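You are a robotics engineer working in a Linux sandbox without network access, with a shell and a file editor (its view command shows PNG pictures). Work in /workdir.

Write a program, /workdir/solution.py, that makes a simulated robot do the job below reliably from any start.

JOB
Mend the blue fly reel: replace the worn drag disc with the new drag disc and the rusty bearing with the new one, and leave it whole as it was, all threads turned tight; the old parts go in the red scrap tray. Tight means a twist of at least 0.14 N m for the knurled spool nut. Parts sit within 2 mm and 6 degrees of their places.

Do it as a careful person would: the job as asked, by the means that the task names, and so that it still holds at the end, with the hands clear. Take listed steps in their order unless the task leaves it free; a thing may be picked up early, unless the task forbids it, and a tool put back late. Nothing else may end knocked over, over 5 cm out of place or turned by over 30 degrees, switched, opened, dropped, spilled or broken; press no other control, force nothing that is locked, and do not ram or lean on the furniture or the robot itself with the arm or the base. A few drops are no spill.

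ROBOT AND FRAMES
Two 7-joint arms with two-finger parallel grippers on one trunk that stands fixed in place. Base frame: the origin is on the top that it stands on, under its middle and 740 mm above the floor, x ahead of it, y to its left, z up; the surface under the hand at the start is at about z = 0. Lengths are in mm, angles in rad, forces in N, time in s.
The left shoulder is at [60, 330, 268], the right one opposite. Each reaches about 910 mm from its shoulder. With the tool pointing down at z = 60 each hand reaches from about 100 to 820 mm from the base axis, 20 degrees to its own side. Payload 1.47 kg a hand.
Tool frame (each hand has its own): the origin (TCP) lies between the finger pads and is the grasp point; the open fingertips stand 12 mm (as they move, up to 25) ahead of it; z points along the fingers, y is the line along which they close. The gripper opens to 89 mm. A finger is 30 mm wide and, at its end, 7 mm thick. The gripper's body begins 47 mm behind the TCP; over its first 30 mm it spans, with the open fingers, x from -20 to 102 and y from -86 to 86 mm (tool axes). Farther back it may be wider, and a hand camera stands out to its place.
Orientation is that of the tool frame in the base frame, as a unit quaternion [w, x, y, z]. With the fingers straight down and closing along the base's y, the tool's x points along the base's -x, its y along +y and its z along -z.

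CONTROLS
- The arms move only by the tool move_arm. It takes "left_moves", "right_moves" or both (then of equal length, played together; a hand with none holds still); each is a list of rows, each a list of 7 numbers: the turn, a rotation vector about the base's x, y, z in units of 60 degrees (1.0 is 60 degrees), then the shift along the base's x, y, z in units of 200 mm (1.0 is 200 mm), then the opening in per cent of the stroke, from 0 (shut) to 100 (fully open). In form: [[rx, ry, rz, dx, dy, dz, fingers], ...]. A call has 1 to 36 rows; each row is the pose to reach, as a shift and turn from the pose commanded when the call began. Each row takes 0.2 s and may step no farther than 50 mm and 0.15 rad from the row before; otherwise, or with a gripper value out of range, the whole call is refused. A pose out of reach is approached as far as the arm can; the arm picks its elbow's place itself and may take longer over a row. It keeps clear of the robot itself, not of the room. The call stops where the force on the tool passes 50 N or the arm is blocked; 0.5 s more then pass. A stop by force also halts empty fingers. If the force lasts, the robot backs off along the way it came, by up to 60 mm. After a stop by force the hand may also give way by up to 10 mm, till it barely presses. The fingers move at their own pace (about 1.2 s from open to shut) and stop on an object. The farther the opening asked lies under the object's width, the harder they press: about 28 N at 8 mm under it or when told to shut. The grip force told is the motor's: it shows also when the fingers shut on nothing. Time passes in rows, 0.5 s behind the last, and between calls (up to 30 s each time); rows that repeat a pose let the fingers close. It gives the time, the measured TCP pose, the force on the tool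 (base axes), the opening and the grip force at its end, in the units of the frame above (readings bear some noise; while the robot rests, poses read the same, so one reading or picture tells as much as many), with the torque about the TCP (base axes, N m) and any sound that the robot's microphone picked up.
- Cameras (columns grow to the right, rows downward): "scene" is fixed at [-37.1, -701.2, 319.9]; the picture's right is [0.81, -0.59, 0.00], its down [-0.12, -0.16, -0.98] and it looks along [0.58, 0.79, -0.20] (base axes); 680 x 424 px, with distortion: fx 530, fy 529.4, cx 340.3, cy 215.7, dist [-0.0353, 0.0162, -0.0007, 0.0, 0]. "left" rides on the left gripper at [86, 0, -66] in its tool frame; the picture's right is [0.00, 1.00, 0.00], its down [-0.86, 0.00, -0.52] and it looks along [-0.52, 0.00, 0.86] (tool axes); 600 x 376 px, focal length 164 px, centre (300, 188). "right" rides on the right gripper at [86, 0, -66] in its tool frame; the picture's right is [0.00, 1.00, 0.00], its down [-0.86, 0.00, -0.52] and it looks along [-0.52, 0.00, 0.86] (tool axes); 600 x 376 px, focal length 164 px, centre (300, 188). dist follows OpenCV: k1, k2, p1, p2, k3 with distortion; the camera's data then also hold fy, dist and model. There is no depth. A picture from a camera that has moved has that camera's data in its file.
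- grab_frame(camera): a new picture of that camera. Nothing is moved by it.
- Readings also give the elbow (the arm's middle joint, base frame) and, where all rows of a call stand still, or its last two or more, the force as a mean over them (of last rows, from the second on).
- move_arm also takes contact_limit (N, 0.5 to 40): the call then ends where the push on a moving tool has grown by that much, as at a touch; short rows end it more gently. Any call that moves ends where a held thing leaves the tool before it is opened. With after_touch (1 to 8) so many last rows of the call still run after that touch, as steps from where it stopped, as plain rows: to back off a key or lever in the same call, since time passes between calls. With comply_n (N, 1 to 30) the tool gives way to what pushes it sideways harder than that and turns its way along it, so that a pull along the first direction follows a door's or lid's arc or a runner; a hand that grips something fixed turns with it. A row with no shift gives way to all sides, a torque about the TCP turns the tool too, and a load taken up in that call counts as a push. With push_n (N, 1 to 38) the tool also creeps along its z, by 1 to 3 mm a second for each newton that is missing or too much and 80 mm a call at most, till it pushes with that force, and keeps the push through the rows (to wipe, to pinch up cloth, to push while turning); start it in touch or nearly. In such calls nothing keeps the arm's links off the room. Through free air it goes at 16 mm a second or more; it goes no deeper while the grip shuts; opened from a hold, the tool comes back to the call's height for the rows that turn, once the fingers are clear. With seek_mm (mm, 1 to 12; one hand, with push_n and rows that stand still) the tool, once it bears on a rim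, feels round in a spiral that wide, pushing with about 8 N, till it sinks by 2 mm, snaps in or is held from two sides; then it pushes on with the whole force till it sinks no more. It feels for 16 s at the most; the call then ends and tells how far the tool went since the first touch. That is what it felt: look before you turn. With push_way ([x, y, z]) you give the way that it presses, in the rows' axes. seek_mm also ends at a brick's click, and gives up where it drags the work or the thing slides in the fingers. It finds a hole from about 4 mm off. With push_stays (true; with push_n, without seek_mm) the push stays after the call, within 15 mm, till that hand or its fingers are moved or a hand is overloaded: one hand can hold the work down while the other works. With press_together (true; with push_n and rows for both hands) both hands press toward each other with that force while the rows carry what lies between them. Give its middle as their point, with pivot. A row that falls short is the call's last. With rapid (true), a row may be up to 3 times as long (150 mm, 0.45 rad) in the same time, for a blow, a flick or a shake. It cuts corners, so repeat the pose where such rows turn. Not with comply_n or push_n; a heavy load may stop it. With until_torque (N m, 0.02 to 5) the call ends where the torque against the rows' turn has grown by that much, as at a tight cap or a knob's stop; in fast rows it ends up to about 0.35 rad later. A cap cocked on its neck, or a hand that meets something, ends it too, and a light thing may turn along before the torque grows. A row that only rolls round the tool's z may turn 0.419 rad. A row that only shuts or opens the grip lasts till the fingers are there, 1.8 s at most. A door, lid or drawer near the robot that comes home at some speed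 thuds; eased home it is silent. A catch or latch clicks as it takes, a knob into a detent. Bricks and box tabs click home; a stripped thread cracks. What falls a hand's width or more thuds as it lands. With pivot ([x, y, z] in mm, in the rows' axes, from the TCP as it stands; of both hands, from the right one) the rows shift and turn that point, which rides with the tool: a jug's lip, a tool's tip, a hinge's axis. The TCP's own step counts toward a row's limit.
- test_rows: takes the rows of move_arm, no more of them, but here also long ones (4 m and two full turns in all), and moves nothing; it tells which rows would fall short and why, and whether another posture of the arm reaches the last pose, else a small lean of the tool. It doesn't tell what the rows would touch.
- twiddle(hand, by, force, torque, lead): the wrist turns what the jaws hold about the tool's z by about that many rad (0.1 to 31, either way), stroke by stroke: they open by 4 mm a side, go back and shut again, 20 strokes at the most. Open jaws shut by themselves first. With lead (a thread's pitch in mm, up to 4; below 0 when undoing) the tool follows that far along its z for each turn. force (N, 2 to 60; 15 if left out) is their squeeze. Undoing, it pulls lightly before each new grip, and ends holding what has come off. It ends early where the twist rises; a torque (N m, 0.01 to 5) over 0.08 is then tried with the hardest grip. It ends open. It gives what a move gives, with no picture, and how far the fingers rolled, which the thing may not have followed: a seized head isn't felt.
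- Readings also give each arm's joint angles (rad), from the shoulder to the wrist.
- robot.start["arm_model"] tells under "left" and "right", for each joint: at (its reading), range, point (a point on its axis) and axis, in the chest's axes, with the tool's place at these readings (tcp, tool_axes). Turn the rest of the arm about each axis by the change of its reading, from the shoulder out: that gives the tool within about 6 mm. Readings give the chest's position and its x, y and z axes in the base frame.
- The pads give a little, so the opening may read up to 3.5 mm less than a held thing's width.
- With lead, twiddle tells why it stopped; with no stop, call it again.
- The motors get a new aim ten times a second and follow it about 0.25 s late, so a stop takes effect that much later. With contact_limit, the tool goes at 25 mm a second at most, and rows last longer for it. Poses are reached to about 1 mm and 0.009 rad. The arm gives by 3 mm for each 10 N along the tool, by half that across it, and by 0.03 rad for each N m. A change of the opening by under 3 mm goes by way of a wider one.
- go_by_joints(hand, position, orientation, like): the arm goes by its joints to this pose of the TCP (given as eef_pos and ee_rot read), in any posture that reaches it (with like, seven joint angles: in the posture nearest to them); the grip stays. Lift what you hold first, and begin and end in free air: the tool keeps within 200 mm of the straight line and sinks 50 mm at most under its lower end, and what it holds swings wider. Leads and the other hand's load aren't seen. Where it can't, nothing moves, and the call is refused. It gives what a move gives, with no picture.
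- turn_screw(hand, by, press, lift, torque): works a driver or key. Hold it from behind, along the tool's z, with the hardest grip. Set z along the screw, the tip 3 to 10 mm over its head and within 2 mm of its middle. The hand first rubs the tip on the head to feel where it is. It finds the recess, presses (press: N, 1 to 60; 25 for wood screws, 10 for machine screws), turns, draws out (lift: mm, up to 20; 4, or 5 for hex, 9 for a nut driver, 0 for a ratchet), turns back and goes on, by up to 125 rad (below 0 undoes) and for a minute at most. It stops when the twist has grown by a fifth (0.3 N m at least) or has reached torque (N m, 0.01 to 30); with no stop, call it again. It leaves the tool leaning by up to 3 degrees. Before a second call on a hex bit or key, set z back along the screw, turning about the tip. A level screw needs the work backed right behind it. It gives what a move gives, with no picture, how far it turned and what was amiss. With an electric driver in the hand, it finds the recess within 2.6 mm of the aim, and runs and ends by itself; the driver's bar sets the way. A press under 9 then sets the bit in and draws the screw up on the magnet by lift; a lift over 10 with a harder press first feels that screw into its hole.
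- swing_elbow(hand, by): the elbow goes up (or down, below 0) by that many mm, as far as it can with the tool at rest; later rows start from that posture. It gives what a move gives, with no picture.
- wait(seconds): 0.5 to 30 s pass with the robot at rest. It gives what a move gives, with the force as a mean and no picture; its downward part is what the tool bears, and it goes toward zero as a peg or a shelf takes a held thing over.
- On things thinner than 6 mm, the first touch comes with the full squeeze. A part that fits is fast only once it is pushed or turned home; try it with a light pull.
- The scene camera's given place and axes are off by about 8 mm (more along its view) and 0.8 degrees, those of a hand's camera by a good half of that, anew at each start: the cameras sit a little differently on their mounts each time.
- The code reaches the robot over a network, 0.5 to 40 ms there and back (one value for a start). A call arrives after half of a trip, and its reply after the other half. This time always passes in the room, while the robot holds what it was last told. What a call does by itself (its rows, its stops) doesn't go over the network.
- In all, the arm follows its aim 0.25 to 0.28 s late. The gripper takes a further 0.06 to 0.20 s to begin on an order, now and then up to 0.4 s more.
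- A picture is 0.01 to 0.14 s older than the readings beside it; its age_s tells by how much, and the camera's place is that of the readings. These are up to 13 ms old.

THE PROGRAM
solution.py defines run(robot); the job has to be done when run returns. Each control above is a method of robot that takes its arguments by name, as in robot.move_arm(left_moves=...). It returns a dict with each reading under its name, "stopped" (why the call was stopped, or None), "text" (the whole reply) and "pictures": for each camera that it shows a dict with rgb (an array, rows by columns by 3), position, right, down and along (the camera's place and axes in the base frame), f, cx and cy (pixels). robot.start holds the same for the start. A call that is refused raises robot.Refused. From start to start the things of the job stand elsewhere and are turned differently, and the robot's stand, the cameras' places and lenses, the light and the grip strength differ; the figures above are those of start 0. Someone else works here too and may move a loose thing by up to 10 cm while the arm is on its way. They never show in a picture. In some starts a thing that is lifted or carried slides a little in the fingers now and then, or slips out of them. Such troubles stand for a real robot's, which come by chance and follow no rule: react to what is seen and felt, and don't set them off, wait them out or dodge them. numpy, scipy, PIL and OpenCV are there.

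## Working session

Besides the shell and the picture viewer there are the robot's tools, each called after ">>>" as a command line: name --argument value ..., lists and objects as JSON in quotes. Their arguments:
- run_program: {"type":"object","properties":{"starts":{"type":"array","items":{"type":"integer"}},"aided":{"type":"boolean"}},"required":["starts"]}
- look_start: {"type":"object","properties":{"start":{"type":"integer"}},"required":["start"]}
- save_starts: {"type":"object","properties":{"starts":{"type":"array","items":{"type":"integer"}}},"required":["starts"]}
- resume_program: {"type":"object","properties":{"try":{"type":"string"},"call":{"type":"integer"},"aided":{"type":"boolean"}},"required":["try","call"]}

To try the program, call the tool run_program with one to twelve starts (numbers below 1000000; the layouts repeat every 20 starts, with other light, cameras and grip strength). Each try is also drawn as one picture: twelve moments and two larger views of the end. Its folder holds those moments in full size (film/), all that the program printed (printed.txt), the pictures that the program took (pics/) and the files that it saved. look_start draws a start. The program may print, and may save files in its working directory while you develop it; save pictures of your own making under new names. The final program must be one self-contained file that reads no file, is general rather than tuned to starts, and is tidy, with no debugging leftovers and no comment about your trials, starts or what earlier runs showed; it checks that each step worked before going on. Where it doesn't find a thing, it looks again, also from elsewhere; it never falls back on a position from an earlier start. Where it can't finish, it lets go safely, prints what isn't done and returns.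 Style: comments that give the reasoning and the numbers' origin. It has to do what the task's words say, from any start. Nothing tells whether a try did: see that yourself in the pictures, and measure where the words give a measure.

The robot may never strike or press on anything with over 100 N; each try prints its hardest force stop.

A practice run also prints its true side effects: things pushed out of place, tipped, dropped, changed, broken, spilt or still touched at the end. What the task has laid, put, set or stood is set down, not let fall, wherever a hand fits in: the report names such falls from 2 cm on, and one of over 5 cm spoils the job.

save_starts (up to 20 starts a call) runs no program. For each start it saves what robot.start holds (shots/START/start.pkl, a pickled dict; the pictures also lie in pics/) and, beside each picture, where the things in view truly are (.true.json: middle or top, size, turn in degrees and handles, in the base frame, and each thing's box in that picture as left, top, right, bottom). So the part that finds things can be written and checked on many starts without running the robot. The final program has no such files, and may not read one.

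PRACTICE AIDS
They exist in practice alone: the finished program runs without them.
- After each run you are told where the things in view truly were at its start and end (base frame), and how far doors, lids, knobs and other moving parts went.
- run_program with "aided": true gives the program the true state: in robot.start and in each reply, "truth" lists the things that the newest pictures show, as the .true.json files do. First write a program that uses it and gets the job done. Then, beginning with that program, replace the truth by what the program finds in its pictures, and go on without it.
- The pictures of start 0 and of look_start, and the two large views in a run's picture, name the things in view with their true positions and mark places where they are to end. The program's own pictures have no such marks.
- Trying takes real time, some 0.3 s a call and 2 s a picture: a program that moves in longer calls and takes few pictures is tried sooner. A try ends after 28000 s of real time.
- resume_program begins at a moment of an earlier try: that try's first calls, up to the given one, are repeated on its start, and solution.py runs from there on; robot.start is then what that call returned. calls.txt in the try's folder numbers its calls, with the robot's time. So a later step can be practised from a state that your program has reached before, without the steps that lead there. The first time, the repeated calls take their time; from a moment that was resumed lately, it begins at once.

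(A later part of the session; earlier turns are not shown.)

```bash
cd /workdir; cat src/30_view.py src/40_find.py src/45_lie.py
```

```text
# -------------------------------------------------------------------------------------- pictures

class View:
    """A hand camera's picture.  Its colours are kept as logarithms relative to the table nearby,
    which takes out light and colour cast: lightness, warmth (red over blue) and greenness."""

    def __init__(self, picture, hand):
        self.hand, self.picture = hand, picture
        self.rgb = np.asarray(picture["rgb"], np.float32)
        axes = np.array([picture["right"], picture["down"], picture["along"]], float).T
        self.given_axes = Rotation.from_matrix(axes).as_matrix()
        self.centre = np.array([picture["cx"], picture["cy"]]) - 0.5
        red, green, blue = np.log(self.rgb + 6).transpose(2, 0, 1)
        self.colours = np.dstack([(red + green + blue) / 3, red - blue, green - (red + blue) / 2])
        self.glare = np.float32(self.rgb[..., 1] > 248)
        self.table = self.bare_table()
        weight = self.table[..., None] + np.float32(1e-6)
        sums = np.dstack([self.colours * weight, weight])
        sums = ndimage.uniform_filter(sums, (91, 91, 1)) + 0.05 * sums.mean((0, 1))
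        self.colours -= sums[..., :3] / sums[..., 3:]

    def bare_table(self):
        """The pixels of the table: large, smooth and grey.  Paper is greyish too, but it is cut
        into small pieces by its print, and lighter."""
        smooth = cv2.GaussianBlur(self.colours, (0, 0), 1.3)
        slope = np.sqrt(sum(np.gradient(smooth, axis=k) ** 2 for k in (0, 1)).sum(-1))
        light, warm, green = smooth.transpose(2, 0, 1)
        grey = (slope < 0.035) & (np.abs(warm - 0.15) < 0.32) & (np.abs(green) < 0.1) & (light > 3.5)
        grey[305:] = False            # the gripper's own grey body
        labels, count = ndimage.label(ndimage.binary_opening(grey, iterations=2))
        if count == 0:
            return labels > 0
        sizes = np.bincount(labels.ravel())
        lightness = np.bincount(labels.ravel(), light.ravel()) / np.maximum(sizes, 1)
        sizes[0] = 0
        return ((sizes > 6000) & (np.abs(lightness - lightness[sizes.argmax()]) < 0.3))[labels]

    @property
    def position(self):
        return self.picture["position"] + self.given_axes @ self.hand.mount[:3]

    def project(self, points):
        """Columns and rows of points; far outside the picture for points behind the camera."""
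        axes = self.given_axes @ cv2.Rodrigues(self.hand.mount[3:])[0]
        seen = (points - self.position) @ axes
        ahead = seen[..., 2:]
        return np.where(ahead > 1, self.centre + self.picture["f"] * seen[..., :2] / np.maximum(ahead, 1), -1e4)

    def shows(self, point):
        return (np.abs(self.project(point) - self.centre) < self.centre - 15).all()

    def pixel_size(self, point):
        return np.maximum((point - self.position) @ self.given_axes[:, 2], 60.0) / self.picture["f"]

    def sample(self, image, points):
        """The image's values at a two-dimensional array of points."""
        return sample_pixels(image, self.project(points))

    def coloured(self, band, points):
        """How well each of the points shows a band's colour."""
        return np.maximum(match(self.sample(self.colours, points), band.colour),
                          band.shiny * self.sample(self.glare, points))


def match(colours, colour):
    """How well each of the colours fits a range of colour, from 0 to 1."""
    low, high = np.float32(colour).T
    inside = np.minimum(colours - low, high - colours) / np.float32([0.2, 0.15, 0.06])
    return np.clip(inside.min(-1) + 0.5, 0, 1)


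def sample_pixels(image, pixels):
    return cv2.remap(np.float32(image), np.float32(np.clip(pixels, -1e4, 1e4)), None, cv2.INTER_LINEAR)


def grid(middle, half, cell):
    """A square of xy points; its rows run along x and its columns along y."""
    steps = np.arange(-int(half / cell), int(half / cell) + 1) * cell
    return middle + np.stack(np.meshgrid(steps, steps, indexing="ij"), -1)


def rays(count):
    return unit(np.arange(count) * 2 * np.pi / count)


def ring_mean(field, inner, outer, cell):
    """For each cell of a grid, the field's mean over a ring round it."""
    radii = length(grid(0.0, outer + cell, cell))
    kernel = np.clip(np.minimum(radii - inner, outer - radii) / cell + 0.5, 0, 1)
    return cv2.filter2D(field, -1, kernel / kernel.sum(), borderType=cv2.BORDER_CONSTANT)


def board_outline(count=24):
    """Points on the edge of the board's top, in the reel's frame, and their outward directions."""
    corners = np.array([(BOARD_FRONT, -1), (BOARD_BACK, -1), (BOARD_BACK, 1), (BOARD_FRONT, 1)])
    corners[:, 1] *= BOARD_HALF_WIDTH
    sides = np.roll(corners, -1, 0) - corners
    points = (corners[:, None] + np.linspace(0.04, 0.96, count)[:, None] * sides[:, None]).reshape(-1, 2)
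    outward = np.repeat(turned(sides / length(sides)[:, None], -np.pi / 2), count, 0)
    open_to_view = (outward[:, 0] < 0.5) | (np.abs(points[:, 1]) > 60)      # the block hides the rest
    return points[open_to_view], outward[open_to_view]


def spot_reel(view):
    """The reel to a few mm, and a merit: a blue nut, with wood and then table round it."""
    cell = 3.0
    cells = grid(view.position[:2], 1.4 * view.position[2], cell)
    wood = match(view.colours, WOOD)
    blue = view.sample(match(view.colours, BLUE), at_height(cells, REEL_TOP - 5))
    merit = ((ring_mean(blue, 0, 13, cell) - ring_mean(blue, 20, 32, cell))
             * ring_mean(view.sample(wood, at_height(cells, BOARD_TOP)), 60, 85, cell)
             * ring_mean(view.sample(view.table, at_height(cells, 0.0)), 110, 130, cell))
    nut = cells.reshape(-1, 2)[merit.argmax()]
    # The nut stands off the board's middle, so the board's outline gives the reel's turn.
    points, outward = board_outline()
    middles = grid(nut, 9.0, 1.5).reshape(-1, 1, 2)
    rated = []
    for yaw in np.radians(np.arange(-180, 180, 2)):
        inside, outside = (view.sample(wood, at_height(middles + turned(points + k * outward, yaw), BOARD_TOP))
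                           for k in (-3, 3))
        step = (inside - outside).mean(1)
        rated.append((step.max(), Place(middles[step.argmax(), 0], yaw)))
    return best(rated)


def trace_reel(view, reel, reach):
    """Finds the board's edge and the spool's blue line within reach pixels of where they belong.
    Gives their points in the reel's frame, the pixels found, and the directions across them."""
    steps = np.arange(-reach - 2, reach + 2.1, 0.25)
    woodiness = view.rgb[..., 0] - 0.5 * view.rgb[..., 2]
    redness = np.log(view.rgb[..., 0] + 8)
    found = []
    for (points, outward), z, image, order in ((board_outline(), BOARD_TOP, -woodiness, 1),
                                               ((SPOOL_RING * rays(48), rays(48)), SPOOL_FACE, redness, 2)):
        pixels, beside = (view.project(at_height(reel.to_base(p), z))
                          for p in (points, points + 0.1 * turned(outward, np.pi / 2)))
        across = turned(beside - pixels, np.pi / 2) / length(beside - pixels)[:, None]
        profiles = sample_pixels(image, pixels[:, None] + steps[:, None] * across[:, None])
        strength = ndimage.gaussian_filter1d(profiles, 3, order=order)
        peak = strength[:, 8:-8].argmax(1) + 8
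        before, top, after = (strength[np.arange(len(peak)), peak + k] for k in (-1, 0, 1))
        offset = steps[peak] + 0.125 * (before - after) / np.minimum(before - 2 * top + after, -1e-9)
        clear = (top >= np.maximum(before, after)) & (top > 0.3 * np.median(top))
        found.append((at_height(points, z)[clear], (pixels + offset[:, None] * across)[clear], across[clear]))
    return [np.concatenate(column) for column in zip(*found)]


def calibrate(hand, views):
    """Fits the reel's place and the camera's mount to views from several sides.  A wrong mount
    makes the reel seem to move with the hand, which is what tells the two apart.  Gives the place
    and the typical misfit in pixels."""
    def misfits(values):
        hand.mount = values[3:] * MOUNT_SPREAD
        reel = Place(values[:2], values[2])
        return np.concatenate([
            ((view.project(at_height(reel.to_base(points[:, :2]), points[:, 2])) - pixels) * across).sum(1)
            for view, (points, pixels, across) in zip(views, traces)] + [0.2 * values[3:]])

    places = [spot_reel(view)[1] for view in views]
    values = np.array([*places[0].xy, places[0].yaw, *hand.mount / MOUNT_SPREAD])
    for reach in (5, 3, 2, 1.5):
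        traces = [trace_reel(view, place, reach) for view, place in zip(views, places)]
        values = least_squares(misfits, values, loss="soft_l1" if reach == 5 else "cauchy",
                               f_scale=reach / 8, x_scale="jac").x
        places = [Place(values[:2], values[2])] * len(views)
    return places[0], np.median(np.abs(misfits(values)))


def spot_tray(view):
    """The tray's place, if the whole of it is in view.  Its footprint is where the picture is red
    both at the table's height and at the rim's."""
    cell = 2.0
    cells = grid(view.position[:2], 1.4 * view.position[2], cell)
    red = ndimage.binary_fill_holes(ndimage.binary_closing(match(view.colours, RED) > 0.5, iterations=2))
    footprint = np.minimum(*(view.sample(red, at_height(cells, z)) for z in (TRAY_FLOOR, TRAY_RIM))) > 0.5
    labels, count = ndimage.label(footprint)
    if count == 0:
        return None
    largest = labels == np.bincount(labels[footprint]).argmax()
    middle, sides, angle = cv2.minAreaRect(np.float32(cells[largest]))
    if np.abs(np.sort(sides)[::-1] / 2 - TRAY_HALF).max() > 7:
        return None
    return Place(np.array(middle), np.radians(angle + 90 * (sides[1] > sides[0])))


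def edge_steps(view, part, feet, askew=0.0, beyond=0.0):
    """The colour steps across a part's outline and rings, if its underside were at each of the
    feet.  The outline is, on each side, the edge that the camera sees farthest out."""
    around, edges, middle = rays(48), np.array(part.outline), feet.mean(0)
    camera = view.position - middle
    outermost = edges[((edges[:, :1] - around @ camera[:2]) / (camera[2] - edges[:, 1:])).argmax(0)]
    circles = [at_height(outermost[:, :1] * around, outermost[:, 1])]
    circles += [at_height(radius * around, part.face) for radius in (edges[-1, 0], *part.rings)]
    pixel = view.pixel_size(middle)
    step = at_height(0.7 * pixel * turned(around, askew), 0.0)
    origins = feet[:, None] + at_height(beyond * pixel * around, 0.0)
    return np.stack([length(view.sample(view.rgb, origins + circle + step)
                            - view.sample(view.rgb, origins + circle - step)) for circle in circles], 1)


def fit_part(view, part, foot, reach):
    """Shifts a part's foot sideways by up to reach, till its edges fit."""
    coarse = 0.7 * view.pixel_size(foot)
    for half, cell in ((reach, coarse), (coarse, coarse / 6)):
        feet = foot + at_height(grid(0.0, half, cell).reshape(-1, 2), 0.0)
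        foot = feet[np.sqrt(edge_steps(view, part, feet) + 5).mean((1, 2)).argmax()]
    return foot


def likeness(view, part, foot, sectors=slice(0, 4)):
    """From 0 to 1: how much of a round outline shows there, with the part's colours inside it and,
    if it lies on the table, grey outside.  Corners and shadows pass for half of a part, so of
    eight sectors the four worst count, unless others are asked for."""
    def shares(band, z):
        points = foot + at_height(np.linspace(*band.radii, 5)[:, None, None] * rays(48), z)
        return view.coloured(band, points).reshape(5, 8, 6).mean((0, 2)) / band.cover

    across, along, farther = (edge_steps(view, part, foot[None], *how)[0, 0]
                              for how in ((0.0, 0.0), (np.pi / 2, 0.0), (0.0, 2.0)))
    merits = np.clip((across - np.maximum(1.2 * along, 0.8 * farther)) / 4, 0, 1).reshape(8, 6).mean(1)
    for band in part.bands:
        merits *= np.minimum(shares(band, part.face), 1)
    if foot[2] == 0:
        beside = part.radius + part.face / 2
        merits *= min(shares(Band(GREY, (beside + 2, beside + 10), 0.6), 0.0).mean(), 1)
    return float(np.sort(merits)[sectors].mean())


def spot_part(view, part, level_at):
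    """The places in view that look most like the part, each as its likeness and its foot."""
    cell = max(1.5, view.position[2] / 200)
    cells = grid(view.position[:2], 1.4 * view.position[2], cell)
    level = level_at(cells)
    band = part.bands[0]
    coloured = view.coloured(band, at_height(cells, level + part.face))
    merit = ring_mean(coloured, *band.radii, cell) - ring_mean(coloured, part.radius + 2, part.radius + 9, cell)
    # A part on the table has table round it, unlike its picture on the leaflet.
    bare = ring_mean(view.sample(view.table, at_height(cells, 0.0)), part.radius + 14, part.radius + 26, cell)
    merit[(level == 0) & (bare < 0.4)] = 0
    peaks = np.argwhere((merit == ndimage.maximum_filter(merit, int(2 * part.radius / cell))) & (merit > 0.12))
    feet = [fit_part(view, part, at_height(cells[peak], level[peak]), 3 + part.radius / 6)
            for peak in sorted(map(tuple, peaks), key=lambda peak: -merit[peak])[:5]]
    return sorted(((likeness(view, part, foot), foot) for foot in feet), key=lambda pair: -pair[0])


def square_turn(view, disc):
    """The direction of the sides of a disc's square hole.  The hole's corners reach into the
    steel hub, four times in a round."""
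    angles = np.arange(72) * 2 * np.pi / 72
    hole, corners, hub = (view.sample(view.rgb[..., 2], disc.foot + at_height(
        np.linspace(*radii, 6)[:, None, None] * unit(angles), 7.0)) for radii in ((1, 4.5), (6.5, 9), (9, 10)))
    wave = (corners * np.exp(4j * angles)).mean() * np.sign(hub.mean() - hole.mean())
    return np.angle(wave) / 4


def spool_turn(view, spool):
    """The direction of the spool's black handle, which has the brass counterweight opposite."""
    angles = np.radians(np.arange(360))
    across = np.linspace(-3, 3, 5)[:, None, None]
    weight = view.sample(view.colours[..., 2], spool.foot + at_height(
        -(HANDLE_ORBIT + across) * unit(angles), spool.face + 3)).mean(0)
    handle = np.mean([view.sample(view.colours[..., 0], spool.foot + at_height(
        (HANDLE_ORBIT + across) * unit(angles), spool.face + up)) for up in (4, 10, 16)], (0, 1))
    return angles[ndimage.gaussian_filter1d(3 * weight - handle, 4, mode="wrap").argmax()]


# ------------------------------------------------------------------------- parts that lie anyhow

SURE_LIE = 0.18               # the part itself gets a merit of 0.2 to 1, other shapes under 0.15


class Lie(NamedTuple):
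    """How a part lies, and how well the pictures agree with that."""
    merit: float
    middle: np.ndarray        # halfway between its underside and its face
    axis: np.ndarray


def directions(vectors):
    return vectors / length(vectors)[..., None]


def spokes(axes, count):
    """Directions all round each of the axes."""
    first = directions(np.cross(axes, [0.36, 0.48, 0.8]))       # any slanting direction will do
    return rays(count) @ np.stack([first, np.cross(axes, first)], -2)


def edge_field(view, blur):
    """Per pixel, a vector at twice the angle of the colour's slope.  Its length is about one on
    any edge that stands out from the grain, however faint or strong."""
    logs = cv2.GaussianBlur(np.log(view.rgb + 25), (0, 0), 0.6)
    squares = (np.gradient(logs, axis=1) + 1j * np.gradient(logs, axis=0)) ** 2
    field = squares.sum(-1) / (2 * ndimage.gaussian_filter(np.abs(squares).sum(-1), 1.5) + 0.002)
    return ndimage.gaussian_filter(np.dstack([field.real, field.imag]), (blur, blur, 0)) * np.hypot(1, blur)


def lie_merits(clues, part, bench, middles, axes):
    """How well pictures agree with the part lying with each of the middles and axes: the share of
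    its circles that shows, with its colour inside.  Arrays run over guesses, circles and points;
    directions in a picture are complex numbers."""
    around = spokes(axes, 20)[:, None]
    middles, axes = middles[:, None, None], axes[:, None, None]
    radii, heights = part.edges.T[..., None]
    points = middles + radii[..., None] * around + (heights[..., None] - part.face / 2) * axes
    facets = directions(np.diff([part.edges[0] * [0, 1], *part.edges, part.edges[-1] * [0, 1]], axis=0)).T[..., None]
    ring = radii < part.outline[:, 0].min()
    total = witnesses = 0.0
    for view, field, colours in clues:
        # A point counts by its length in the picture: fully on the silhouette, by half on a crease.
        # The rings on a face run together at a flat angle, so there they count for little.
        sight = directions(view.position - points)
        out, up = (sight * around).sum(-1), (sight * axes).sum(-1)
        facing = np.array([out * rise - up * run for run, rise in (facets[:, :-1], facets[:, 1:])])
        pixels = view.project(points)
        chords = (np.roll(pixels, 1, 2) - np.roll(pixels, -1, 2)) @ [1, 1j] + 1e-6
        weights = np.abs(chords) * np.clip(6 * facing.max(0), 0, 1) * np.where(facing.min(0) > 0, 0.5, 1)
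        weights *= np.sqrt(part.radius / radii) * np.where(ring, np.minimum(1.4 * np.abs(up), 1) ** 2, 1)
        # A ring that is missing counts against the guess, which tells the two faces apart.
        slopes = sample_pixels(field, pixels.reshape(len(pixels), -1, 2)).reshape(pixels.shape) @ [1, 1j]
        shown = weights * (np.clip(-(slopes * chords.conj() / chords).real, -0.3, 1) - 0.25 * ring)
        # What shows on one side only counts for less, or any straight edge would do; so does what
        # runs in one direction only, if there is no colour to know the part by.
        outward = directions(pixels - view.project(middles) + 1e-6) @ [1, 1j]
        across = 1j * chords / np.abs(chords)
        across *= np.sign((across * outward.conj()).real)
        lopsided, parallel = (np.abs((shown * across ** k).sum((1, 2))) for k in (1, 2))
        evidence = shown.sum((1, 2)) - 0.5 * lopsided - 0.4 * parallel * (part.sides[1] is METAL)
        girth = np.sqrt(np.maximum((weights * ~ring).sum((1, 2)), 1)
                        * 4 * np.pi * part.radius / view.pixel_size(middles[:, 0, 0]))
        side = np.sign(up[:, :1, :1, None])
        face = middles + 0.7 * part.radius * around + 0.4 * side * part.face * axes
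        underside, top = view.sample(colours, face[:, 0]).mean(1).T
        coloured = np.minimum(0.2 + np.where(side.ravel() > 0, top, underside), 1)
        unhidden = bench.clearance(middles[:, 0] + sight[:, 0, :1] * [[25], [45]], part).min(1) > -2
        total += unhidden * coloured * evidence / girth
        witnesses += unhidden
    sunk = np.clip(-1 - bench.clearance(points[:, :, ::2], part), 0, 2).mean((1, 2))      # into other things
    return total / np.maximum(witnesses, 0.65 * len(clues)) * np.maximum(1 - sunk, 0.25)


def find_lie(views, part, around, reach, bench, ruled_out):
    """How the part lies within reach of a place.  Guesses are drawn where it could rest and where
    its colour and some edge show.  The best of them are bred, in ever sharper pictures."""
    random, count = np.random.default_rng(0), 16000
    colours = [np.dstack([np.maximum(match(view.colours, side), view.glare) * ~view.table for side in part.sides])
               for view in views]
    xy = around + random.uniform(-reach, reach, (300, 400, 2))
    low, high = (np.minimum(bench.relief(xy, part, within), REEL_TOP) for within in (-5, part.radius))
    middles = at_height(xy, random.uniform(low + part.face / 2 - 2, high + part.radius))
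    chance = 1e-9 + np.all([bench.relief(xy, part, 5) <= REEL_TOP, *(length(xy - place) > 35 for place in ruled_out)], 0)
    for view, colour in zip(views, colours):
        size = 0.5 * part.radius / view.pixel_size(at_height(around, 0.0))
        coloured, edged = (ndimage.gaussian_filter(sign, size)
                           for sign in (colour.max(-1), length(edge_field(view, 0.0)) ** 2))
        chance *= (view.sample(coloured * np.minimum(edged, 0.03), middles) + 1e-3) ** (3 / len(views))
    middles = random.choice(middles.reshape(-1, 3), count, p=(chance / chance.sum()).ravel())
    axes = directions(random.normal(size=middles.shape))
    for blur, keep, young, spread in ((1.5, count, 1, 0), (1.5, 500, 12, 2.5), (1, 160, 20, 2), (1, 50, 30, 1.5),
                                      (0.5, 20, 50, 1), (0, 8, 80, 0.6), (0, 3, 100, 0.3), (0, 1, 100, 0.15)):
        clues = [(view, edge_field(view, blur), colour) for view, colour in zip(views, colours)]
        shifts, tips = spread * random.normal(size=(2, keep, young, 3))
        shifts[:, 0] = tips[:, 0] = 0
        middles = middles[:keep, None] + shifts
        axes = directions(axes[:keep, None] + 1.5 * tips / part.radius)
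        axes[:, 1::4] *= -1
        batches = zip(*(np.array_split(a.reshape(-1, 3), keep * young // 500 + 1) for a in (middles, axes)))
        merits = np.concatenate([lie_merits(clues, part, bench, *batch) for batch in batches]).reshape(keep, young)
        order = np.argsort(-merits.max(1))
        middles, axes = (a[order, merits.argmax(1)[order]] for a in (middles, axes))
    return Lie(merits.max(), middles[0], axes[0])
```

```bash
cd /workdir; cat src/50_table.py src/60_crew.py
```

```text
# ------------------------------------------------------------------------------------- the bench

def on_robot(xy):
    """Whether places lie on the feet of the trunk and the arms."""
    return (length(xy) < 55) | (np.hypot(xy[..., 0] - SHOULDER[0], np.abs(xy[..., 1]) - SHOULDER[1]) < 75)


class Bench:
    """What stands where.  Whatever was never seen as bare table and is no known low thing counts
    as being as tall as the leaflet, and beyond the table's edge there may be a wall."""
    CELL = 5.0

    def __init__(self, parts):
        self.parts = parts
        self.reel = self.tray = None
        self.kept = {}            # places that are kept free, and for which part
        self.cells = grid(np.array([350.0, 0.0]), 750.0, self.CELL)
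        self.bare = np.zeros(self.cells.shape[:2], bool)
        self.from_tall = self.from_edge = np.zeros(self.bare.shape)

    def depth_in(self, region):
        return self.CELL * (ndimage.distance_transform_edt(region) - ndimage.distance_transform_edt(~region))

    def add(self, view):
        # Flat rays are left out, as a pixel covers too much table there, and so are those that
        # meet an arm, whose shaded white passes for table.
        camera = view.position
        usable = length(self.cells - camera[:2]) < 1.5 * camera[2]
        for y in (-SHOULDER[1], SHOULDER[1]):
            usable &= from_lines(np.array([SHOULDER[0], y]), camera[:2], self.cells) > 70
        self.bare |= usable & (view.sample(view.table, at_height(self.cells, 0.0)) > 0.5)
        self.redraw()

    def redraw(self):
        low = self.bare.copy()
        if self.reel:
            low |= board_distance(self.reel, self.cells) < 20
        if self.tray:
            low |= self.tray.box_distance(self.cells, TRAY_HALF) < 15
        labels, _ = ndimage.label(~low)
        low |= np.bincount(labels.ravel())[labels] * self.CELL ** 2 < 80 ** 2      # small parts
        self.from_tall = self.depth_in(low & ~on_robot(self.cells))
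        if low.any():
            hull = cv2.convexHull(cv2.findNonZero(np.uint8(low)))
            self.from_edge = self.depth_in(cv2.fillConvexPoly(np.uint8(low), hull, 1) > 0)

    def level_at(self, xy):
        """The height of what a loose part would lie on at these places."""
        level = np.zeros(xy.shape[:-1])
        if self.tray:
            level[self.tray.box_distance(xy, TRAY_HALF) < 0] = TRAY_FLOOR
        if self.reel:
            level[board_distance(self.reel, xy) < 0] = BOARD_TOP
        return level

    def in_tray(self, part):
        return part.level == TRAY_FLOOR and self.tray.box_distance(part.xy, TRAY_HALF) < -part.radius

    def lookup(self, field, xy):
        index = np.clip(np.round((xy - self.cells[0, 0]) / self.CELL).astype(int), 0, len(field) - 1)
        return field[index[..., 0], index[..., 1]]

    def things(self, xy, but):
        """For each thing on the table, its level distance from the places and its height."""
        things = [(self.lookup(self.from_tall, xy), LEAFLET_TOP), (self.lookup(self.from_edge, xy), np.inf)]
        if self.reel and "reel" not in but:
            things += [(board_distance(self.reel, xy), BOARD_TOP),
                       (self.reel.box_distance(xy, (65.0, 50.0), (15.0, 0.0)), REEL_TOP)]     # with its block
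        if self.tray:
            things.append((np.abs(self.tray.box_distance(xy, TRAY_HALF) + 3) - 3, TRAY_RIM))
        return things + [(length(xy - part.xy) - part.radius, part.level + 1.25 * part.height) for part in self.parts
                         if part not in but and part.xy is not None and not part.on_spindle]

    def solids(self, xy, but):
        """The same with the table itself, and with the reel piece by piece."""
        out, box = length(xy - self.reel.xy), self.reel.box_distance
        return self.things(xy, [but, "reel"]) + [
            (np.full(out.shape, -np.inf), 0.0), (self.tray.box_distance(xy, TRAY_HALF), TRAY_FLOOR),
            (board_distance(self.reel, xy), BOARD_TOP), (out - FRAME_RADIUS, FRAME_FLOOR),
            (np.maximum(out - FRAME_RADIUS, FRAME_INSIDE - out), FRAME_TOP), (out - SPINDLE_RADIUS, SPINDLE_TOP),
            (box(xy, (13.0, 45.0), (70.0, 0.0)), 50.0), (box(xy, (5.0, 7.0), (54.0, 0.0)), 46.0),      # block and stem
            *((out - tube.outer, part.seat + tube.top) for part in self.parts if part.on_spindle for tube in part.tubes)]

    def relief(self, xy, but, within=0.0):
        """The height of the highest thing at the places, or within a distance of them."""
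        return np.max([np.where(distance < within, top, 0.0) for distance, top in self.solids(xy, but)], 0)

    def clearance(self, points, but):
        """For each point, how far it is beside or above the nearest thing."""
        return np.min([np.maximum(distance, points[..., 2] - top) for distance, top in self.solids(points[..., :2], but)], 0)

    def room(self, points, but):
        """For each point, the level distance to the nearest thing that stands as high as it."""
        return np.min([np.where(points[..., 2] < 1.1 * top, distance, np.inf)
                       for distance, top in self.things(points[..., :2], but)], 0)

    def headroom(self, points, but):
        """How far the points could sink together before one met a thing under it or close by."""
        tops = np.max([np.where(distance < 12, top, 0.0) for distance, top in self.things(points[..., :2], but)], 0)
        return (points[..., 2] - tops).min()

    def room_for_hand(self, pose, gap, held):
        """The least room round the hand, leaving aside what it is reaching for."""
        under = [part for part in self.parts if part.xy is not None and length(part.xy - pose.xy) < 2]
        under += ["reel"] if self.reel and length(pose.xy - self.reel.xy) < FRAME_RADIUS else []
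        return min(self.room(hand_outline(pose, gap), [held, *under]).min(), 100.0)

    def spots(self, part, strain):
        """Some places to lay a part down, best first: near the reel, in easy reach ahead of the
        robot, with room for the fingers, and for the whole hand beside tall things."""
        xy = self.cells[::2, ::2][self.bare[::2, ::2]]
        beside = self.room(at_height(xy, 0.0), [part]) - part.radius
        for other, spot in self.kept.items():
            if other is not part:
                beside = np.minimum(beside, length(xy - spot) - other.radius - part.radius)
        needed = 20 if part.width > part.radius / 1.5 else 10       # the fingers stay inside the spool's rim
        from_tall = self.lookup(self.from_tall, xy)
        shortfalls = ((5, 2 * needed - beside), (30, needed - beside), (2, 110 - from_tall), (20, 70 - from_tall),
                      (3, 170 - length(xy)), (2, 80 - xy[:, 0]))
        xy, spots = xy[np.argsort(length(xy - self.reel.xy) + strain(xy) + penalty(shortfalls))], []
        while len(xy) and len(spots) < 6:
            spots.append(xy[0])
            xy = xy[length(xy - xy[0]) > 60]
        return spots


# ------------------------------------------------------------------------ getting about and looking

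def prefer(direction, weight):
    """A cost of headings that grows with their angle from a direction."""
    return lambda heading: weight * abs(wrap(heading - direction))


class Crew:
    """The two hands.  One works at a time, while the other waits high up."""

    def __init__(self, robot, bench):
        readings = dict(robot.start)
        self.hands = [Hand(robot, side, readings) for side in ("right", "left")]
        self.hand, self.bench = self.hands[0], bench
        self.held = None          # the part in the fingers
        self.hang = 0.0           # how far its underside is below the TCP
        self.held_lean = 0.0      # the hand's lean at which that part is level
        self.seen = []            # the loose things in the newest picture
        self.tried = []           # the poses in which it has reached for a part in vain
        self.empty = []           # the places where that part only seemed to be
        self.start_views = [View(robot.start["pictures"][hand.side], hand) for hand in self.hands
                            if hand.side in robot.start["pictures"]]

    @property
    def travel_height(self):
        return OVER_REEL + (self.hang if self.held else tip_length(20.0))

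    def least_height(self, pose):
        """A part is carried just clear of what is under it, so that it stays upright if it falls."""
        if not self.held:
            return self.travel_height
        rim = at_height(pose.xy + self.held.radius * rays(16), pose.z - self.hang)
        spare = self.bench.headroom(np.vstack([rim, hand_outline(pose, self.hand.gap)]), [self.held])
        return min(pose.z - spare + CLEARANCE, self.travel_height)

    def best_hand(self, *places):
        """The working hand, unless the other one is clearly better placed."""
        return min(self.hands, key=lambda hand: sum(map(hand.strain, places)) + 60 * (hand is not self.hand))

    def use(self, hand):
        if hand is not self.hand or hand.winding > 1.7:
            self.rest()
            self.hand = hand

    def rest(self):
        """Parks the working hand.  Up there the arm has room to take its plain posture again."""
        pose = self.hand.rest_pose()
        self.approach(pose.xy, pose.z, cost=prefer(pose.heading, 100))
        if self.hand.winding > 0.75:
            self.hand.unwind()

    def rise(self):
        """Straight up till the hand can travel, gently while something may still be in the way."""
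        hand = self.hand
        start = hand.pose
        top = self.least_height(start)
        for _ in range(3):
            if hand.pose.z > top - 3 or hand.go(start.at(top), step=10, contact_limit=20):
                return

    def stances(self, xy, z, low, shift, headings, cost):
        """Poses over a place, best first: with room round the hand down to the height low, the
        wrist not near its stop, and no more turning or leaning than needed."""
        hand, rated = self.hand, []
        azimuth = hand.azimuth(xy)
        for heading in [azimuth, *np.radians(np.arange(0, 360, 15))] if headings is None else headings:
            tcp = xy - shift * unit(heading)
            leans = [self.held_lean] if self.held else hand.leans(tcp, z)
            for lean, wrist in product(leans, wrap(heading - azimuth) + np.array([-2 * np.pi, 0, 2 * np.pi])):
                # A lean only helps along the arm; the elbow helps the wrist a little past its stop.
                if abs(wrist) < (0.3 if lean else 3.6) and hand.ceiling(tcp, lean) >= z:
                    pose = Pose(tcp, z, azimuth + wrist, lean)
                    room = self.bench.room_for_hand(pose.at(low), hand.opening, self.held)
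                    rated.append((3 * max(0, 30 - room) + 100 * max(0, abs(wrist) - 2.6) + 3 * abs(wrist)
                                  + 5 * abs(pose.heading - hand.pose.heading) + 500 * np.sqrt(abs(lean))
                                  + 0.2 * hand.strain(tcp) + cost(heading), pose))
        return [pose for _, pose in sorted(rated, key=lambda pair: pair[0])]

    def routes(self, goal):
        """Paths to a pose, best first: direct, drawn in towards the shoulder, or over everything."""
        hand, start = self.hand, self.hand.pose
        if self.held:
            start = start.at(max(start.z, self.travel_height))

        def drawn_in(pose, reach, z):
            xy = hand.shoulder + min(reach, hand.distance(pose.xy)) * unit(hand.azimuth(pose.xy))
            return Pose(xy, z, pose.heading, *hand.leans(xy, z)[:1])

        def vias(reach, z):
            return [drawn_in(start, reach, z), drawn_in(goal, reach, z)]

        def toll(path):                   # what slips out over bare table is easy to pick up again
            over_things = self.bench.level_at(np.array([pose.xy for pose in path])) > 0
            return len(path) + (5 * over_things.sum() if self.held else 0)

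        def straightened(pose):           # turning with a strong lean would flip the wrist over
            lean = self.held_lean if self.held else drawn_in(pose, np.inf, pose.z).lean
            return pose._replace(lean=lean) if abs(lean - pose.lean) > 0.2 else pose

        first, last = straightened(start), straightened(goal)
        nearer, top = min(hand.distance(start.xy), hand.distance(goal.xy)), max(start.z, goal.z)
        options = [[], [first._replace(heading=goal.heading)], [last._replace(heading=start.heading)],
                   vias(np.inf, top), *(vias(max(nearer - k, 250), top) for k in (0, 80, 160)),
                   vias(600, max(top, OVER_LEAFLET))]
        paths = [hand.path(start, first, *option, last, goal) for option in options]
        if hand.sign * start.xy[1] < -80:         # under the other arm, the way out is low and sideways
            for share in (0.75, 0.5):
                xy = hand.shoulder + min(hand.distance(start.xy), 400) * unit(share * hand.azimuth(start.xy))
                paths.append(hand.path(start, first._replace(xy=xy), last, goal))
        rooms = [self.room_along(path) for path in paths]
        paths = sorted((path for path, room in zip(paths, rooms) if room >= min(25.0, max(rooms)) - 5), key=toll)
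        return (self.lowered(start, path) for path in paths) if self.held else paths

    def lowered(self, start, path):
        """A path as low as a held part may go."""
        poses = [start, *self.hand.path(start, *path, step=19)]
        heights = [pose.z if pose.z > self.travel_height + 5 else self.least_height(pose) for pose in poses]
        return self.hand.path(self.hand.pose, *map(Pose.at, poses, ndimage.maximum_filter1d(heights, 3)), step=30)

    def approach(self, xy, z=None, low=None, shift=0.0, headings=None, cost=lambda heading: 0.0):
        """Brings the hand over a place, in a pose from which it can go straight down to low.
        With a shift, the point over the place lies that far from the tool towards the camera."""
        z = z or self.travel_height
        self.rise()
        goal = self.get_over([pose.at(low or z) for pose in self.stances(xy, z, low or z, shift, headings, cost)], z)
        if goal is None:
            self.hand.barred.append(xy)
            raise Setback(f"the {self.hand.side} hand cannot get to {np.round(xy)}")
        return goal.at(z)

    def get_over(self, goals, z):
        """Brings the hand to the height z over the first of the poses that the arm can go down to."""
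        hand = self.hand
        for goal in goals:
            for path in self.routes(goal.at(z)):
                objection = hand.test(path + hand.path(goal.at(z), goal))
                if not objection:
                    self.travel(path)
                    return goal
                if "no clear posture" in objection:
                    break
        return None

    def room_along(self, path):
        return min(self.bench.room_for_hand(pose, self.hand.opening, self.held) for pose in path)

    def travel(self, path):
        """Follows a path, feeling its way if it is not known to be clear."""
        arrived = self.hand.play(path, **({} if self.room_along(path) > 5 else {"contact_limit": 6}))
        self.check_hold()
        if not arrived:
            raise Setback(f"the {self.hand.side} hand was held up on its way")

    def check_hold(self):
        """The fingers are told to shut 10 mm or more under a part's width, and do so if it is gone."""
        if self.held and self.hand.gap < max(self.hand.opening + 5, 0.8):
            part, self.held = self.held, None
            part.xy, part.yaw = self.hand.pose.xy, part.yaw + self.hand.pose.heading
            raise Setback(f"the {part.name} has left the fingers")

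    def lower(self, goal):
        """Takes the open fingers down round a part; a touch on the way means that they missed."""
        hand = self.hand
        self.tried.append(goal)
        hand.go(goal.at(hand.pose.z))
        for above in (14.0, 1.0):
            z = goal.z + above
            if hand.pose.z > z + 2 and not hand.go(goal.at(z), step=5, contact_limit=6) and hand.pose.z > z + 3:
                raise Setback("the fingers met something on their way down")
            hand.settle(goal.at(z - 1), tolerance=0.6 if above < 2 else 1.5)

    def lift(self, part, hang, lean):
        self.held, self.hang, self.held_lean, part.on_spindle = part, hang, lean, False
        part.yaw -= self.hand.pose.heading      # while it is held, its turn counts from the hand's
        self.rise()
        self.check_hold()
        self.tried, self.empty = [], []

    def release(self):
        """Opens a little and draws back: along the fingers if they lean, and then up."""
        part, hand, pose = self.held, self.hand, self.hand.pose
        part.yaw = wrap(part.yaw + pose.heading)
        hand.set_gap(hand.gap + 8)
        self.held = None
        if abs(pose.lean) > 0.2:
            back = pose.position - pose.rotation.apply([0, 0, 45])
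            hand.go(pose._replace(xy=back[:2], z=back[2]), step=10, contact_limit=10)
        self.rise()

    def set_down(self, pose, doubt=6):
        """Lowers the held part till it bears, and lets go unless that is far above the pose."""
        part, hand = self.held, self.hand
        if hand.go(pose.at(pose.z + doubt), step=5, contact_limit=4):
            hand.go(pose.at(pose.z - 20), step=1.5, contact_limit=3)
        self.check_hold()
        if hand.pose.z > pose.z + doubt + 2:
            raise Setback(f"the {part.name} met something on its way down")
        part.xy = hand.pose.xy + tip_length(hand.gap) * np.sin(pose.lean) * unit(pose.heading)
        part.level = float(self.bench.level_at(part.xy))
        self.release()

    def look(self, view=None, lost=None):
        """Takes a picture and notes where it shows the tray and the parts that lie in it or on
        the table.  Unless a part is lost, it can only have been moved by about 100 mm."""
        bench, view = self.bench, view or self.hand.look()
        tray = spot_tray(view)
        bench.tray = tray or bench.tray
        bench.add(view)
        rated = []
        for part in bench.parts:
            if part.on_spindle or part is self.held:
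                continue
            for merit, foot in spot_part(view, part, bench.level_at):
                moved = 100.0 if part.xy is None or part is lost else length(foot[:2] - part.xy)
                if moved < 130 and foot[2] <= TRAY_FLOOR:
                    rated.append((merit + 0.25 * (moved < 20), part, foot))
        self.seen = []
        for merit, part, foot in sorted(rated, key=lambda found: -found[0]):
            taken = any(other is part or length(other.foot - foot) < other.radius for other in self.seen)
            if merit > 0.55 and not taken and not on_robot(foot[:2]):       # other shapes stay under 0.5
                part.xy, part.level = foot[:2], foot[2]
                self.seen.append(part)
        self.seen += ["tray"] if tray else []
        return view

    def sweep(self, near=None, lost=None):
        """Takes one picture after another: from both sides of a place, then all over the table."""
        bench, places = self.bench, []
        if near is not None:
            z = 230.0 if bench.lookup(bench.from_tall, near) > 60 else OVER_LEAFLET
            hand = self.hand if self.held else self.best_hand(near)
            places += [(hand, near, z, turn) for turn in (1.5, -1.5)]
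        for hand in sorted(self.hands, key=lambda hand: hand is not self.hand)[:1 if self.held else 2]:
            for reach, azimuth in ((330, 0.9), (330, 0.2), (600, 0.6), (600, 0.0), (400, -0.7)):
                xy = hand.shoulder + reach * unit(-hand.sign * azimuth)
                if bench.lookup(bench.from_edge, xy) > 120:
                    places.append((hand, xy, OVER_LEAFLET, 0.0))
        for hand, xy, z, turn in places:
            self.use(hand)
            try:
                self.approach(xy, z, shift=50.0, cost=prefer(hand.azimuth(xy) + turn, 60))
            except Setback:
                continue
            yield self.look(lost=lost)

    def search(self, thing, last=None):
        """Looks for the tray or a part till a picture shows it."""
        if not any(thing in self.seen for _ in self.sweep(last, thing)):
            raise Setback(f"the {getattr(thing, 'name', thing)} does not show on the table")

    def find_reel(self):
        """Brings both hands to rest, and looks for the reel on the way and then from nearer by."""
        found = [spot_reel(self.look(view)) for view in self.start_views]
        for hand in self.hands:           # up first: the hands may start close to each other
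            hand.go(hand.pose.at(min(hand.rest_pose().z, hand.ceiling(hand.pose.xy))))
        for hand in sorted(self.hands, key=lambda hand: -hand.sign * hand.position[1]):
            self.hand = hand
            self.rest()
            found.append(spot_reel(self.look()))
        merit, place = best(found)
        views = self.sweep(place.xy if merit > 0.25 else None)
        while merit < 0.45:               # a board that is half out of the picture stays under that
            view = next(views, None)
            if view is None:
                raise GiveUp("the reel is nowhere to be seen")
            merit, place = spot_reel(view)
        self.bench.reel = place
        self.bench.redraw()

    def measure_reel(self):
        """Calibrates the working hand's camera and the reel's place from three sides or more."""
        hand, views = self.hand, []
        for turn, z, shift in ((0.0, 170, 40), (2.1, 115, 0), (-2.1, 115, 0), (-1.0, 130, 0), (1.0, 130, 0)):
            xy = self.bench.reel.xy
            self.approach(xy, z, shift=shift, cost=prefer(hand.azimuth(xy) + turn, 200))
            views.append(self.look())
            place, misfit = calibrate(hand, views)
            if misfit < 0.3:              # a good fit leaves a tenth of a pixel
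                self.bench.reel = place
                if len(views) >= 3:
                    return views[0]
            else:
                views.pop()
                hand.mount = np.zeros(6)
        raise GiveUp("the reel cannot be measured")
```

```bash
cd /workdir; cat src/65_rescue.py
```

```text
# ------------------------------------------------------------------------- getting a part back

def landing(part, upright):
    """Given the lean at which a held part would be upright: the lean at which to let go of it, and
    how much is then left to do.  If it cannot be turned far enough to topple the right way, it is
    stood on its edge for a second go, or else laid upside down where there is more room."""
    tilts = np.abs(wrap(upright - LEANS, np.pi if part.either_way else 2 * np.pi))
    topples = tilts < np.arctan2(part.radius, part.face / 2) - 0.14
    left = np.where(topples, tilts, np.minimum(2 + 6 * np.abs(tilts - 1.53), 4 + np.pi - tilts)) + 0.4 * np.abs(LEANS)
    return LEANS[left.argmin()], left.min()


def body_distance(part, lie, points):
    """How far points are outside a part."""
    along = (points - lie.middle) @ lie.axis
    out, up = length(points - lie.middle - along[..., None] * lie.axis), along + part.face / 2
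    return np.min([np.max([tube.inner - out, out - tube.outer, tube.bottom - up, up - tube.top], 0)
                   for tube in part.tubes], 0)


def pinches(part, lie):
    """The ways in which level fingers can close on a part: across a solid piece, on the wall of a
    hollow one, or on both faces.  Each is a heading, a width, and points halfway between the pads."""
    for heading, tube in product(angle_of(lie.axis) + np.radians(np.arange(0, 360, 15)), part.tubes):
        across = at_height(unit(heading + np.pi / 2), 0.0)
        width = tube.outer - np.sqrt(tube.inner ** 2 - FINGER_HALF ** 2) if tube.inner else 2 * tube.outer
        line = lie.middle + np.outer(np.linspace(tube.bottom, tube.top, 5) - part.face / 2, lie.axis)
        if abs(across @ lie.axis) < 0.3 and width < STROKE - 10:
            for aside in {tube.outer - width / 2, width / 2 - tube.outer}:
                yield heading, width, line + aside * across
        elif abs(across @ lie.axis) > 0.85 and abs(lie.axis[:2] @ unit(heading)) < 0.1 and tube.outer >= part.radius:
            upward = directions([0, 0, 1] - lie.axis[2] * lie.axis)
            yield heading, tube.top - tube.bottom, line[2] + np.outer(tube.outer - np.linspace(2, 9, 5), upward)


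def opening_for(width):
    """Narrow, as there may be little room; but a thin piece may stand askew between the fingers."""
    return max(width + 6, 18.0)


class Grip(NamedTuple):
    merit: float
    pose: Pose
    width: float
    end_lean: float           # the lean at which to let go


class Rescuer(Crew):
    """A part that has slipped may lie anywhere and anyhow: in the frame, on edge, upside down.  It
    is brought to free table and turned upright by gripping it with one lean and letting go with
    another, so that the job can go on from there."""

    def inspect(self, part, xy, reach):
        """Fits the part to pictures from all round a place, steep and slanting ones by turns.  In
        few pictures nearly anything can pass for it, so these count for less."""
        self.use(self.best_hand(xy))
        hand, views, z = self.hand, [], max(self.travel_height, SPINDLE_TOP + 2 * part.radius)
        hand.go(hand.pose.at(max(z, hand.pose.z)), step=20, contact_limit=20)
        hand.set_gap(STROKE)
        for turn, outs in zip(np.linspace(-2.6, 2.6, 6), ((70, 0), (140, 20)) * 3):
            direction = hand.azimuth(xy) + turn
            poses = [pose for out in outs for pose in
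                     self.stances(xy + out * unit(direction), z, z, CAMERA_OUT, None, prefer(direction, 200))[:4]]
            if self.get_over([pose for pose in poses if self.bench.room_for_hand(pose, STROKE, part) > 15], z):
                views.append(hand.look())
        views = [view for view in views if view.shows(at_height(xy, BOARD_TOP))] or [hand.look()]
        lie = find_lie(views, part, xy, reach, self.bench, self.empty)
        return lie._replace(merit=lie.merit - 0.6 / len(views) ** 2)

    def locate(self, part):
        """Looks closely where the part was lost, then wherever a view from high up suggests."""
        found, visited = [], []

        def places():
            yield part.xy, 100
            guesses = []
            for view in self.sweep(part.xy, part):
                if part in self.seen:
                    yield part.xy, 40
                guesses.append(find_lie([view], part, view.position[:2], 0.9 * view.position[2], self.bench, visited))
            yield from ((guess.middle[:2], 40) for guess in sorted(guesses, key=lambda lie: -lie.merit)[:5])

        for xy, reach in places():
            if all(length(xy - place) > 25 for place in visited):
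                visited.append(xy)
                found.append(self.inspect(part, xy, reach))
                if found[-1].merit > SURE_LIE / 2 and length(found[-1].middle[:2] - xy) > 45:
                    found[-1] = self.inspect(part, found[-1].middle[:2], 30)
                if found[-1].merit > SURE_LIE:
                    break
        if best(found).merit < SURE_LIE / 2:
            raise GiveUp(f"the {part.name} is nowhere to be seen")
        return best(found)

    def awkwardness(self, pose):
        """The wrist's turn is limited, and it flips over where the tool leans out past the forearm."""
        wrist = pose.heading - self.hand.azimuth(pose.xy)
        return 5 * abs(pose.lean) + 70 * max(0.0, pose.lean * np.cos(wrist) - 0.25) + 10 * max(0.0, abs(wrist) - 2.3)

    def leeway(self, part, lie, points):
        """The least room between points of the hand and either the part or any other thing."""
        return np.minimum(self.bench.clearance(points, part), body_distance(part, lie, points)).min(-1)

    def grips(self, part, lie):
        """Ways to take the part as it lies, best first: well on the pads, with room round the
        hand on its way down, turning it as far upright as may be, and unlike those tried before."""
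        def merit_of(leeway):
            return -penalty(((6, 3 - leeway), (80, 0.7 - leeway)))

        azimuth, grips = self.hand.azimuth(lie.middle[:2]), []
        on_pads = np.array([(x, 0, -depth) for x in range(-18, 19, 3) for depth in (-4, 0, 3, 6, 10)])
        way_down = np.outer(np.arange(0, 20, 2.0), [0, 0, 1])[:, None]
        for (heading, width, line), lean in product(pinches(part, lie), (*LEANS[2::5], LEANS[-1])):
            pose = Pose(np.zeros(2), 0.0, azimuth + wrap(heading - azimuth), lean)
            axes, tip, outline = pose.rotation.as_matrix(), tip_length(width), hand_outline(pose, opening_for(width))
            end_lean, left = landing(part, lean + np.arctan2(lie.axis[:2] @ unit(heading), lie.axis[2]))
            askew = abs(axes[:, 1] @ lie.axis)
            if askew > 0.5:               # held by its faces, it can only be stood on its edge
                end_lean, left, askew = 0.0, 2.0, 0.3 * abs(lie.axis[2])
            tcps = line.mean(0) - (on_pads + [0, 0, tip]) @ axes.T
            x, _, z = ((line - tcps[:, None]) @ axes).T
            hold = np.clip((np.minimum(FINGER_HALF - np.abs(x), tip - z) + 3) / 8, 0, 1).mean(0)
            merits = -penalty(((40, 1 - hold), (150, 0.5 - hold)))
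            merits -= 0.3 * np.abs(on_pads[:, 0] + 10 * np.sin(end_lean))       # near the corner that ends lowest
            k = (merits + merit_of(self.leeway(part, lie, tcps[:, None] + outline))).argmax()
            pose = pose._replace(xy=tcps[k, :2], z=tcps[k, 2])
            tried = sum(length(other.position - pose.position) < 15 and abs(other.heading - pose.heading) < 0.4
                        for other in self.tried)
            merit = merits[k] + merit_of(self.leeway(part, lie, tcps[k] + outline + way_down).min())
            grips.append(Grip(merit - 25 * (left + tried) - 40 * askew - self.awkwardness(pose), pose, width, end_lean))
        return sorted(grips, key=lambda grip: -grip.merit)

    def seize(self, part, lie):
        """Closes the fingers on the part by the best grip that the arm gets to, and gives that.
        Under a merit of -300 they would be 3 mm inside something."""
        hand, grips = self.hand, [grip for grip in self.grips(part, lie)[:40] if grip.merit > -300]
        pose = self.get_over([grip.pose for grip in grips], max(self.travel_height + 5, lie.middle[2] + part.radius + 45))
        if pose is None:
            hand.barred.append(part.xy)
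            raise Setback(f"the {hand.side} hand cannot get at the {part.name}")
        grip = next(grip for grip in grips if grip.pose is pose)
        hand.set_gap(opening_for(grip.width))
        self.lower(pose)
        hand.set_gap(grip.width - 13)
        if not -6 < hand.gap - grip.width < 3 or hand.gap < 0.8:
            hand.set_gap(opening_for(grip.width))
            self.empty += [part.xy] if lie.merit < SURE_LIE else []
            raise Setback(f"the fingers did not close on the {part.name}")
        return grip

    def salvage(self, part, lie):
        """Takes the part as it lies and sets it down on free table, as near upright as it gets."""
        self.use(self.best_hand(part.xy))
        hand = self.hand
        _, pose, width, end_lean = self.seize(part, lie)
        rims = [lie.middle + tube.outer * spokes(lie.axis, 24) + (z - part.face / 2) * lie.axis
                for tube in part.tubes for z in (tube.bottom, tube.top)]
        load = pose.rotation.inv().apply(np.vstack([*rims, hand_outline(pose, width)]) - pose.position)

        def hang(lean):
            return -pose._replace(lean=lean).rotation.apply(load)[:, 2].min()

        def merit(goal):
            return (min(self.bench.room_for_hand(goal, width, part), 30) - 0.1 * length(goal.xy - spots[0])
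                    - self.awkwardness(goal) - abs(goal.heading - pose.heading))

        self.lift(part, max(hang(share * lean) for share in (0, 0.3, 0.6, 1) for lean in (pose.lean, end_lean)), 0.0)
        spots = self.bench.spots(part, hand.strain)
        goals = [Pose(xy, hang(end_lean), hand.azimuth(xy) + turn, end_lean)
                 for xy in spots for turn in np.arange(-2.5, 2.6, 0.5)]
        goal = self.get_over(sorted(goals, key=merit, reverse=True), self.travel_height)
        if goal is None:
            raise Setback(f"there is no room to turn the {part.name} over")
        self.set_down(goal, doubt=12)

    def buried(self, part, lie):
        """Whether a small part lies between the frame and the stack, with no good way to grip it."""
        beside_stack = (part.radius < 15 and length(part.xy - self.bench.reel.xy) < FRAME_INSIDE
                        and lie.middle[2] < FRAME_FLOOR + 15 and any(other.on_spindle for other in self.bench.parts))
        return beside_stack and self.grips(part, lie)[0].merit < -90 + 40 * len(self.tried)

    def retrieve(self, part):
        """Goes on till the part lies flat on the table or in the tray, with room for the fingers,
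        and tells so; or tells that it is buried."""
        for _ in range(6):
            lie = self.locate(part)
            part.xy, part.level = lie.middle[:2], lie.middle[2] - part.face / 2
            floor = min(float(self.bench.level_at(part.xy)), TRAY_FLOOR)
            upright = (abs(lie.axis[2]) if part.either_way else lie.axis[2]) > 0.9
            flat = upright and part.level - part.radius * length(lie.axis[:2]) < floor + 3.5
            free = self.bench.room(at_height(part.xy, floor), [part]) > max(part.width / 2 + 10, part.radius)
            if flat and free and len(self.tried) < 2:
                part.level = floor
                return True
            if self.buried(part, lie):
                return False
            self.salvage(part, lie)
        raise Setback(f"the {part.name} does not stay upright")
```

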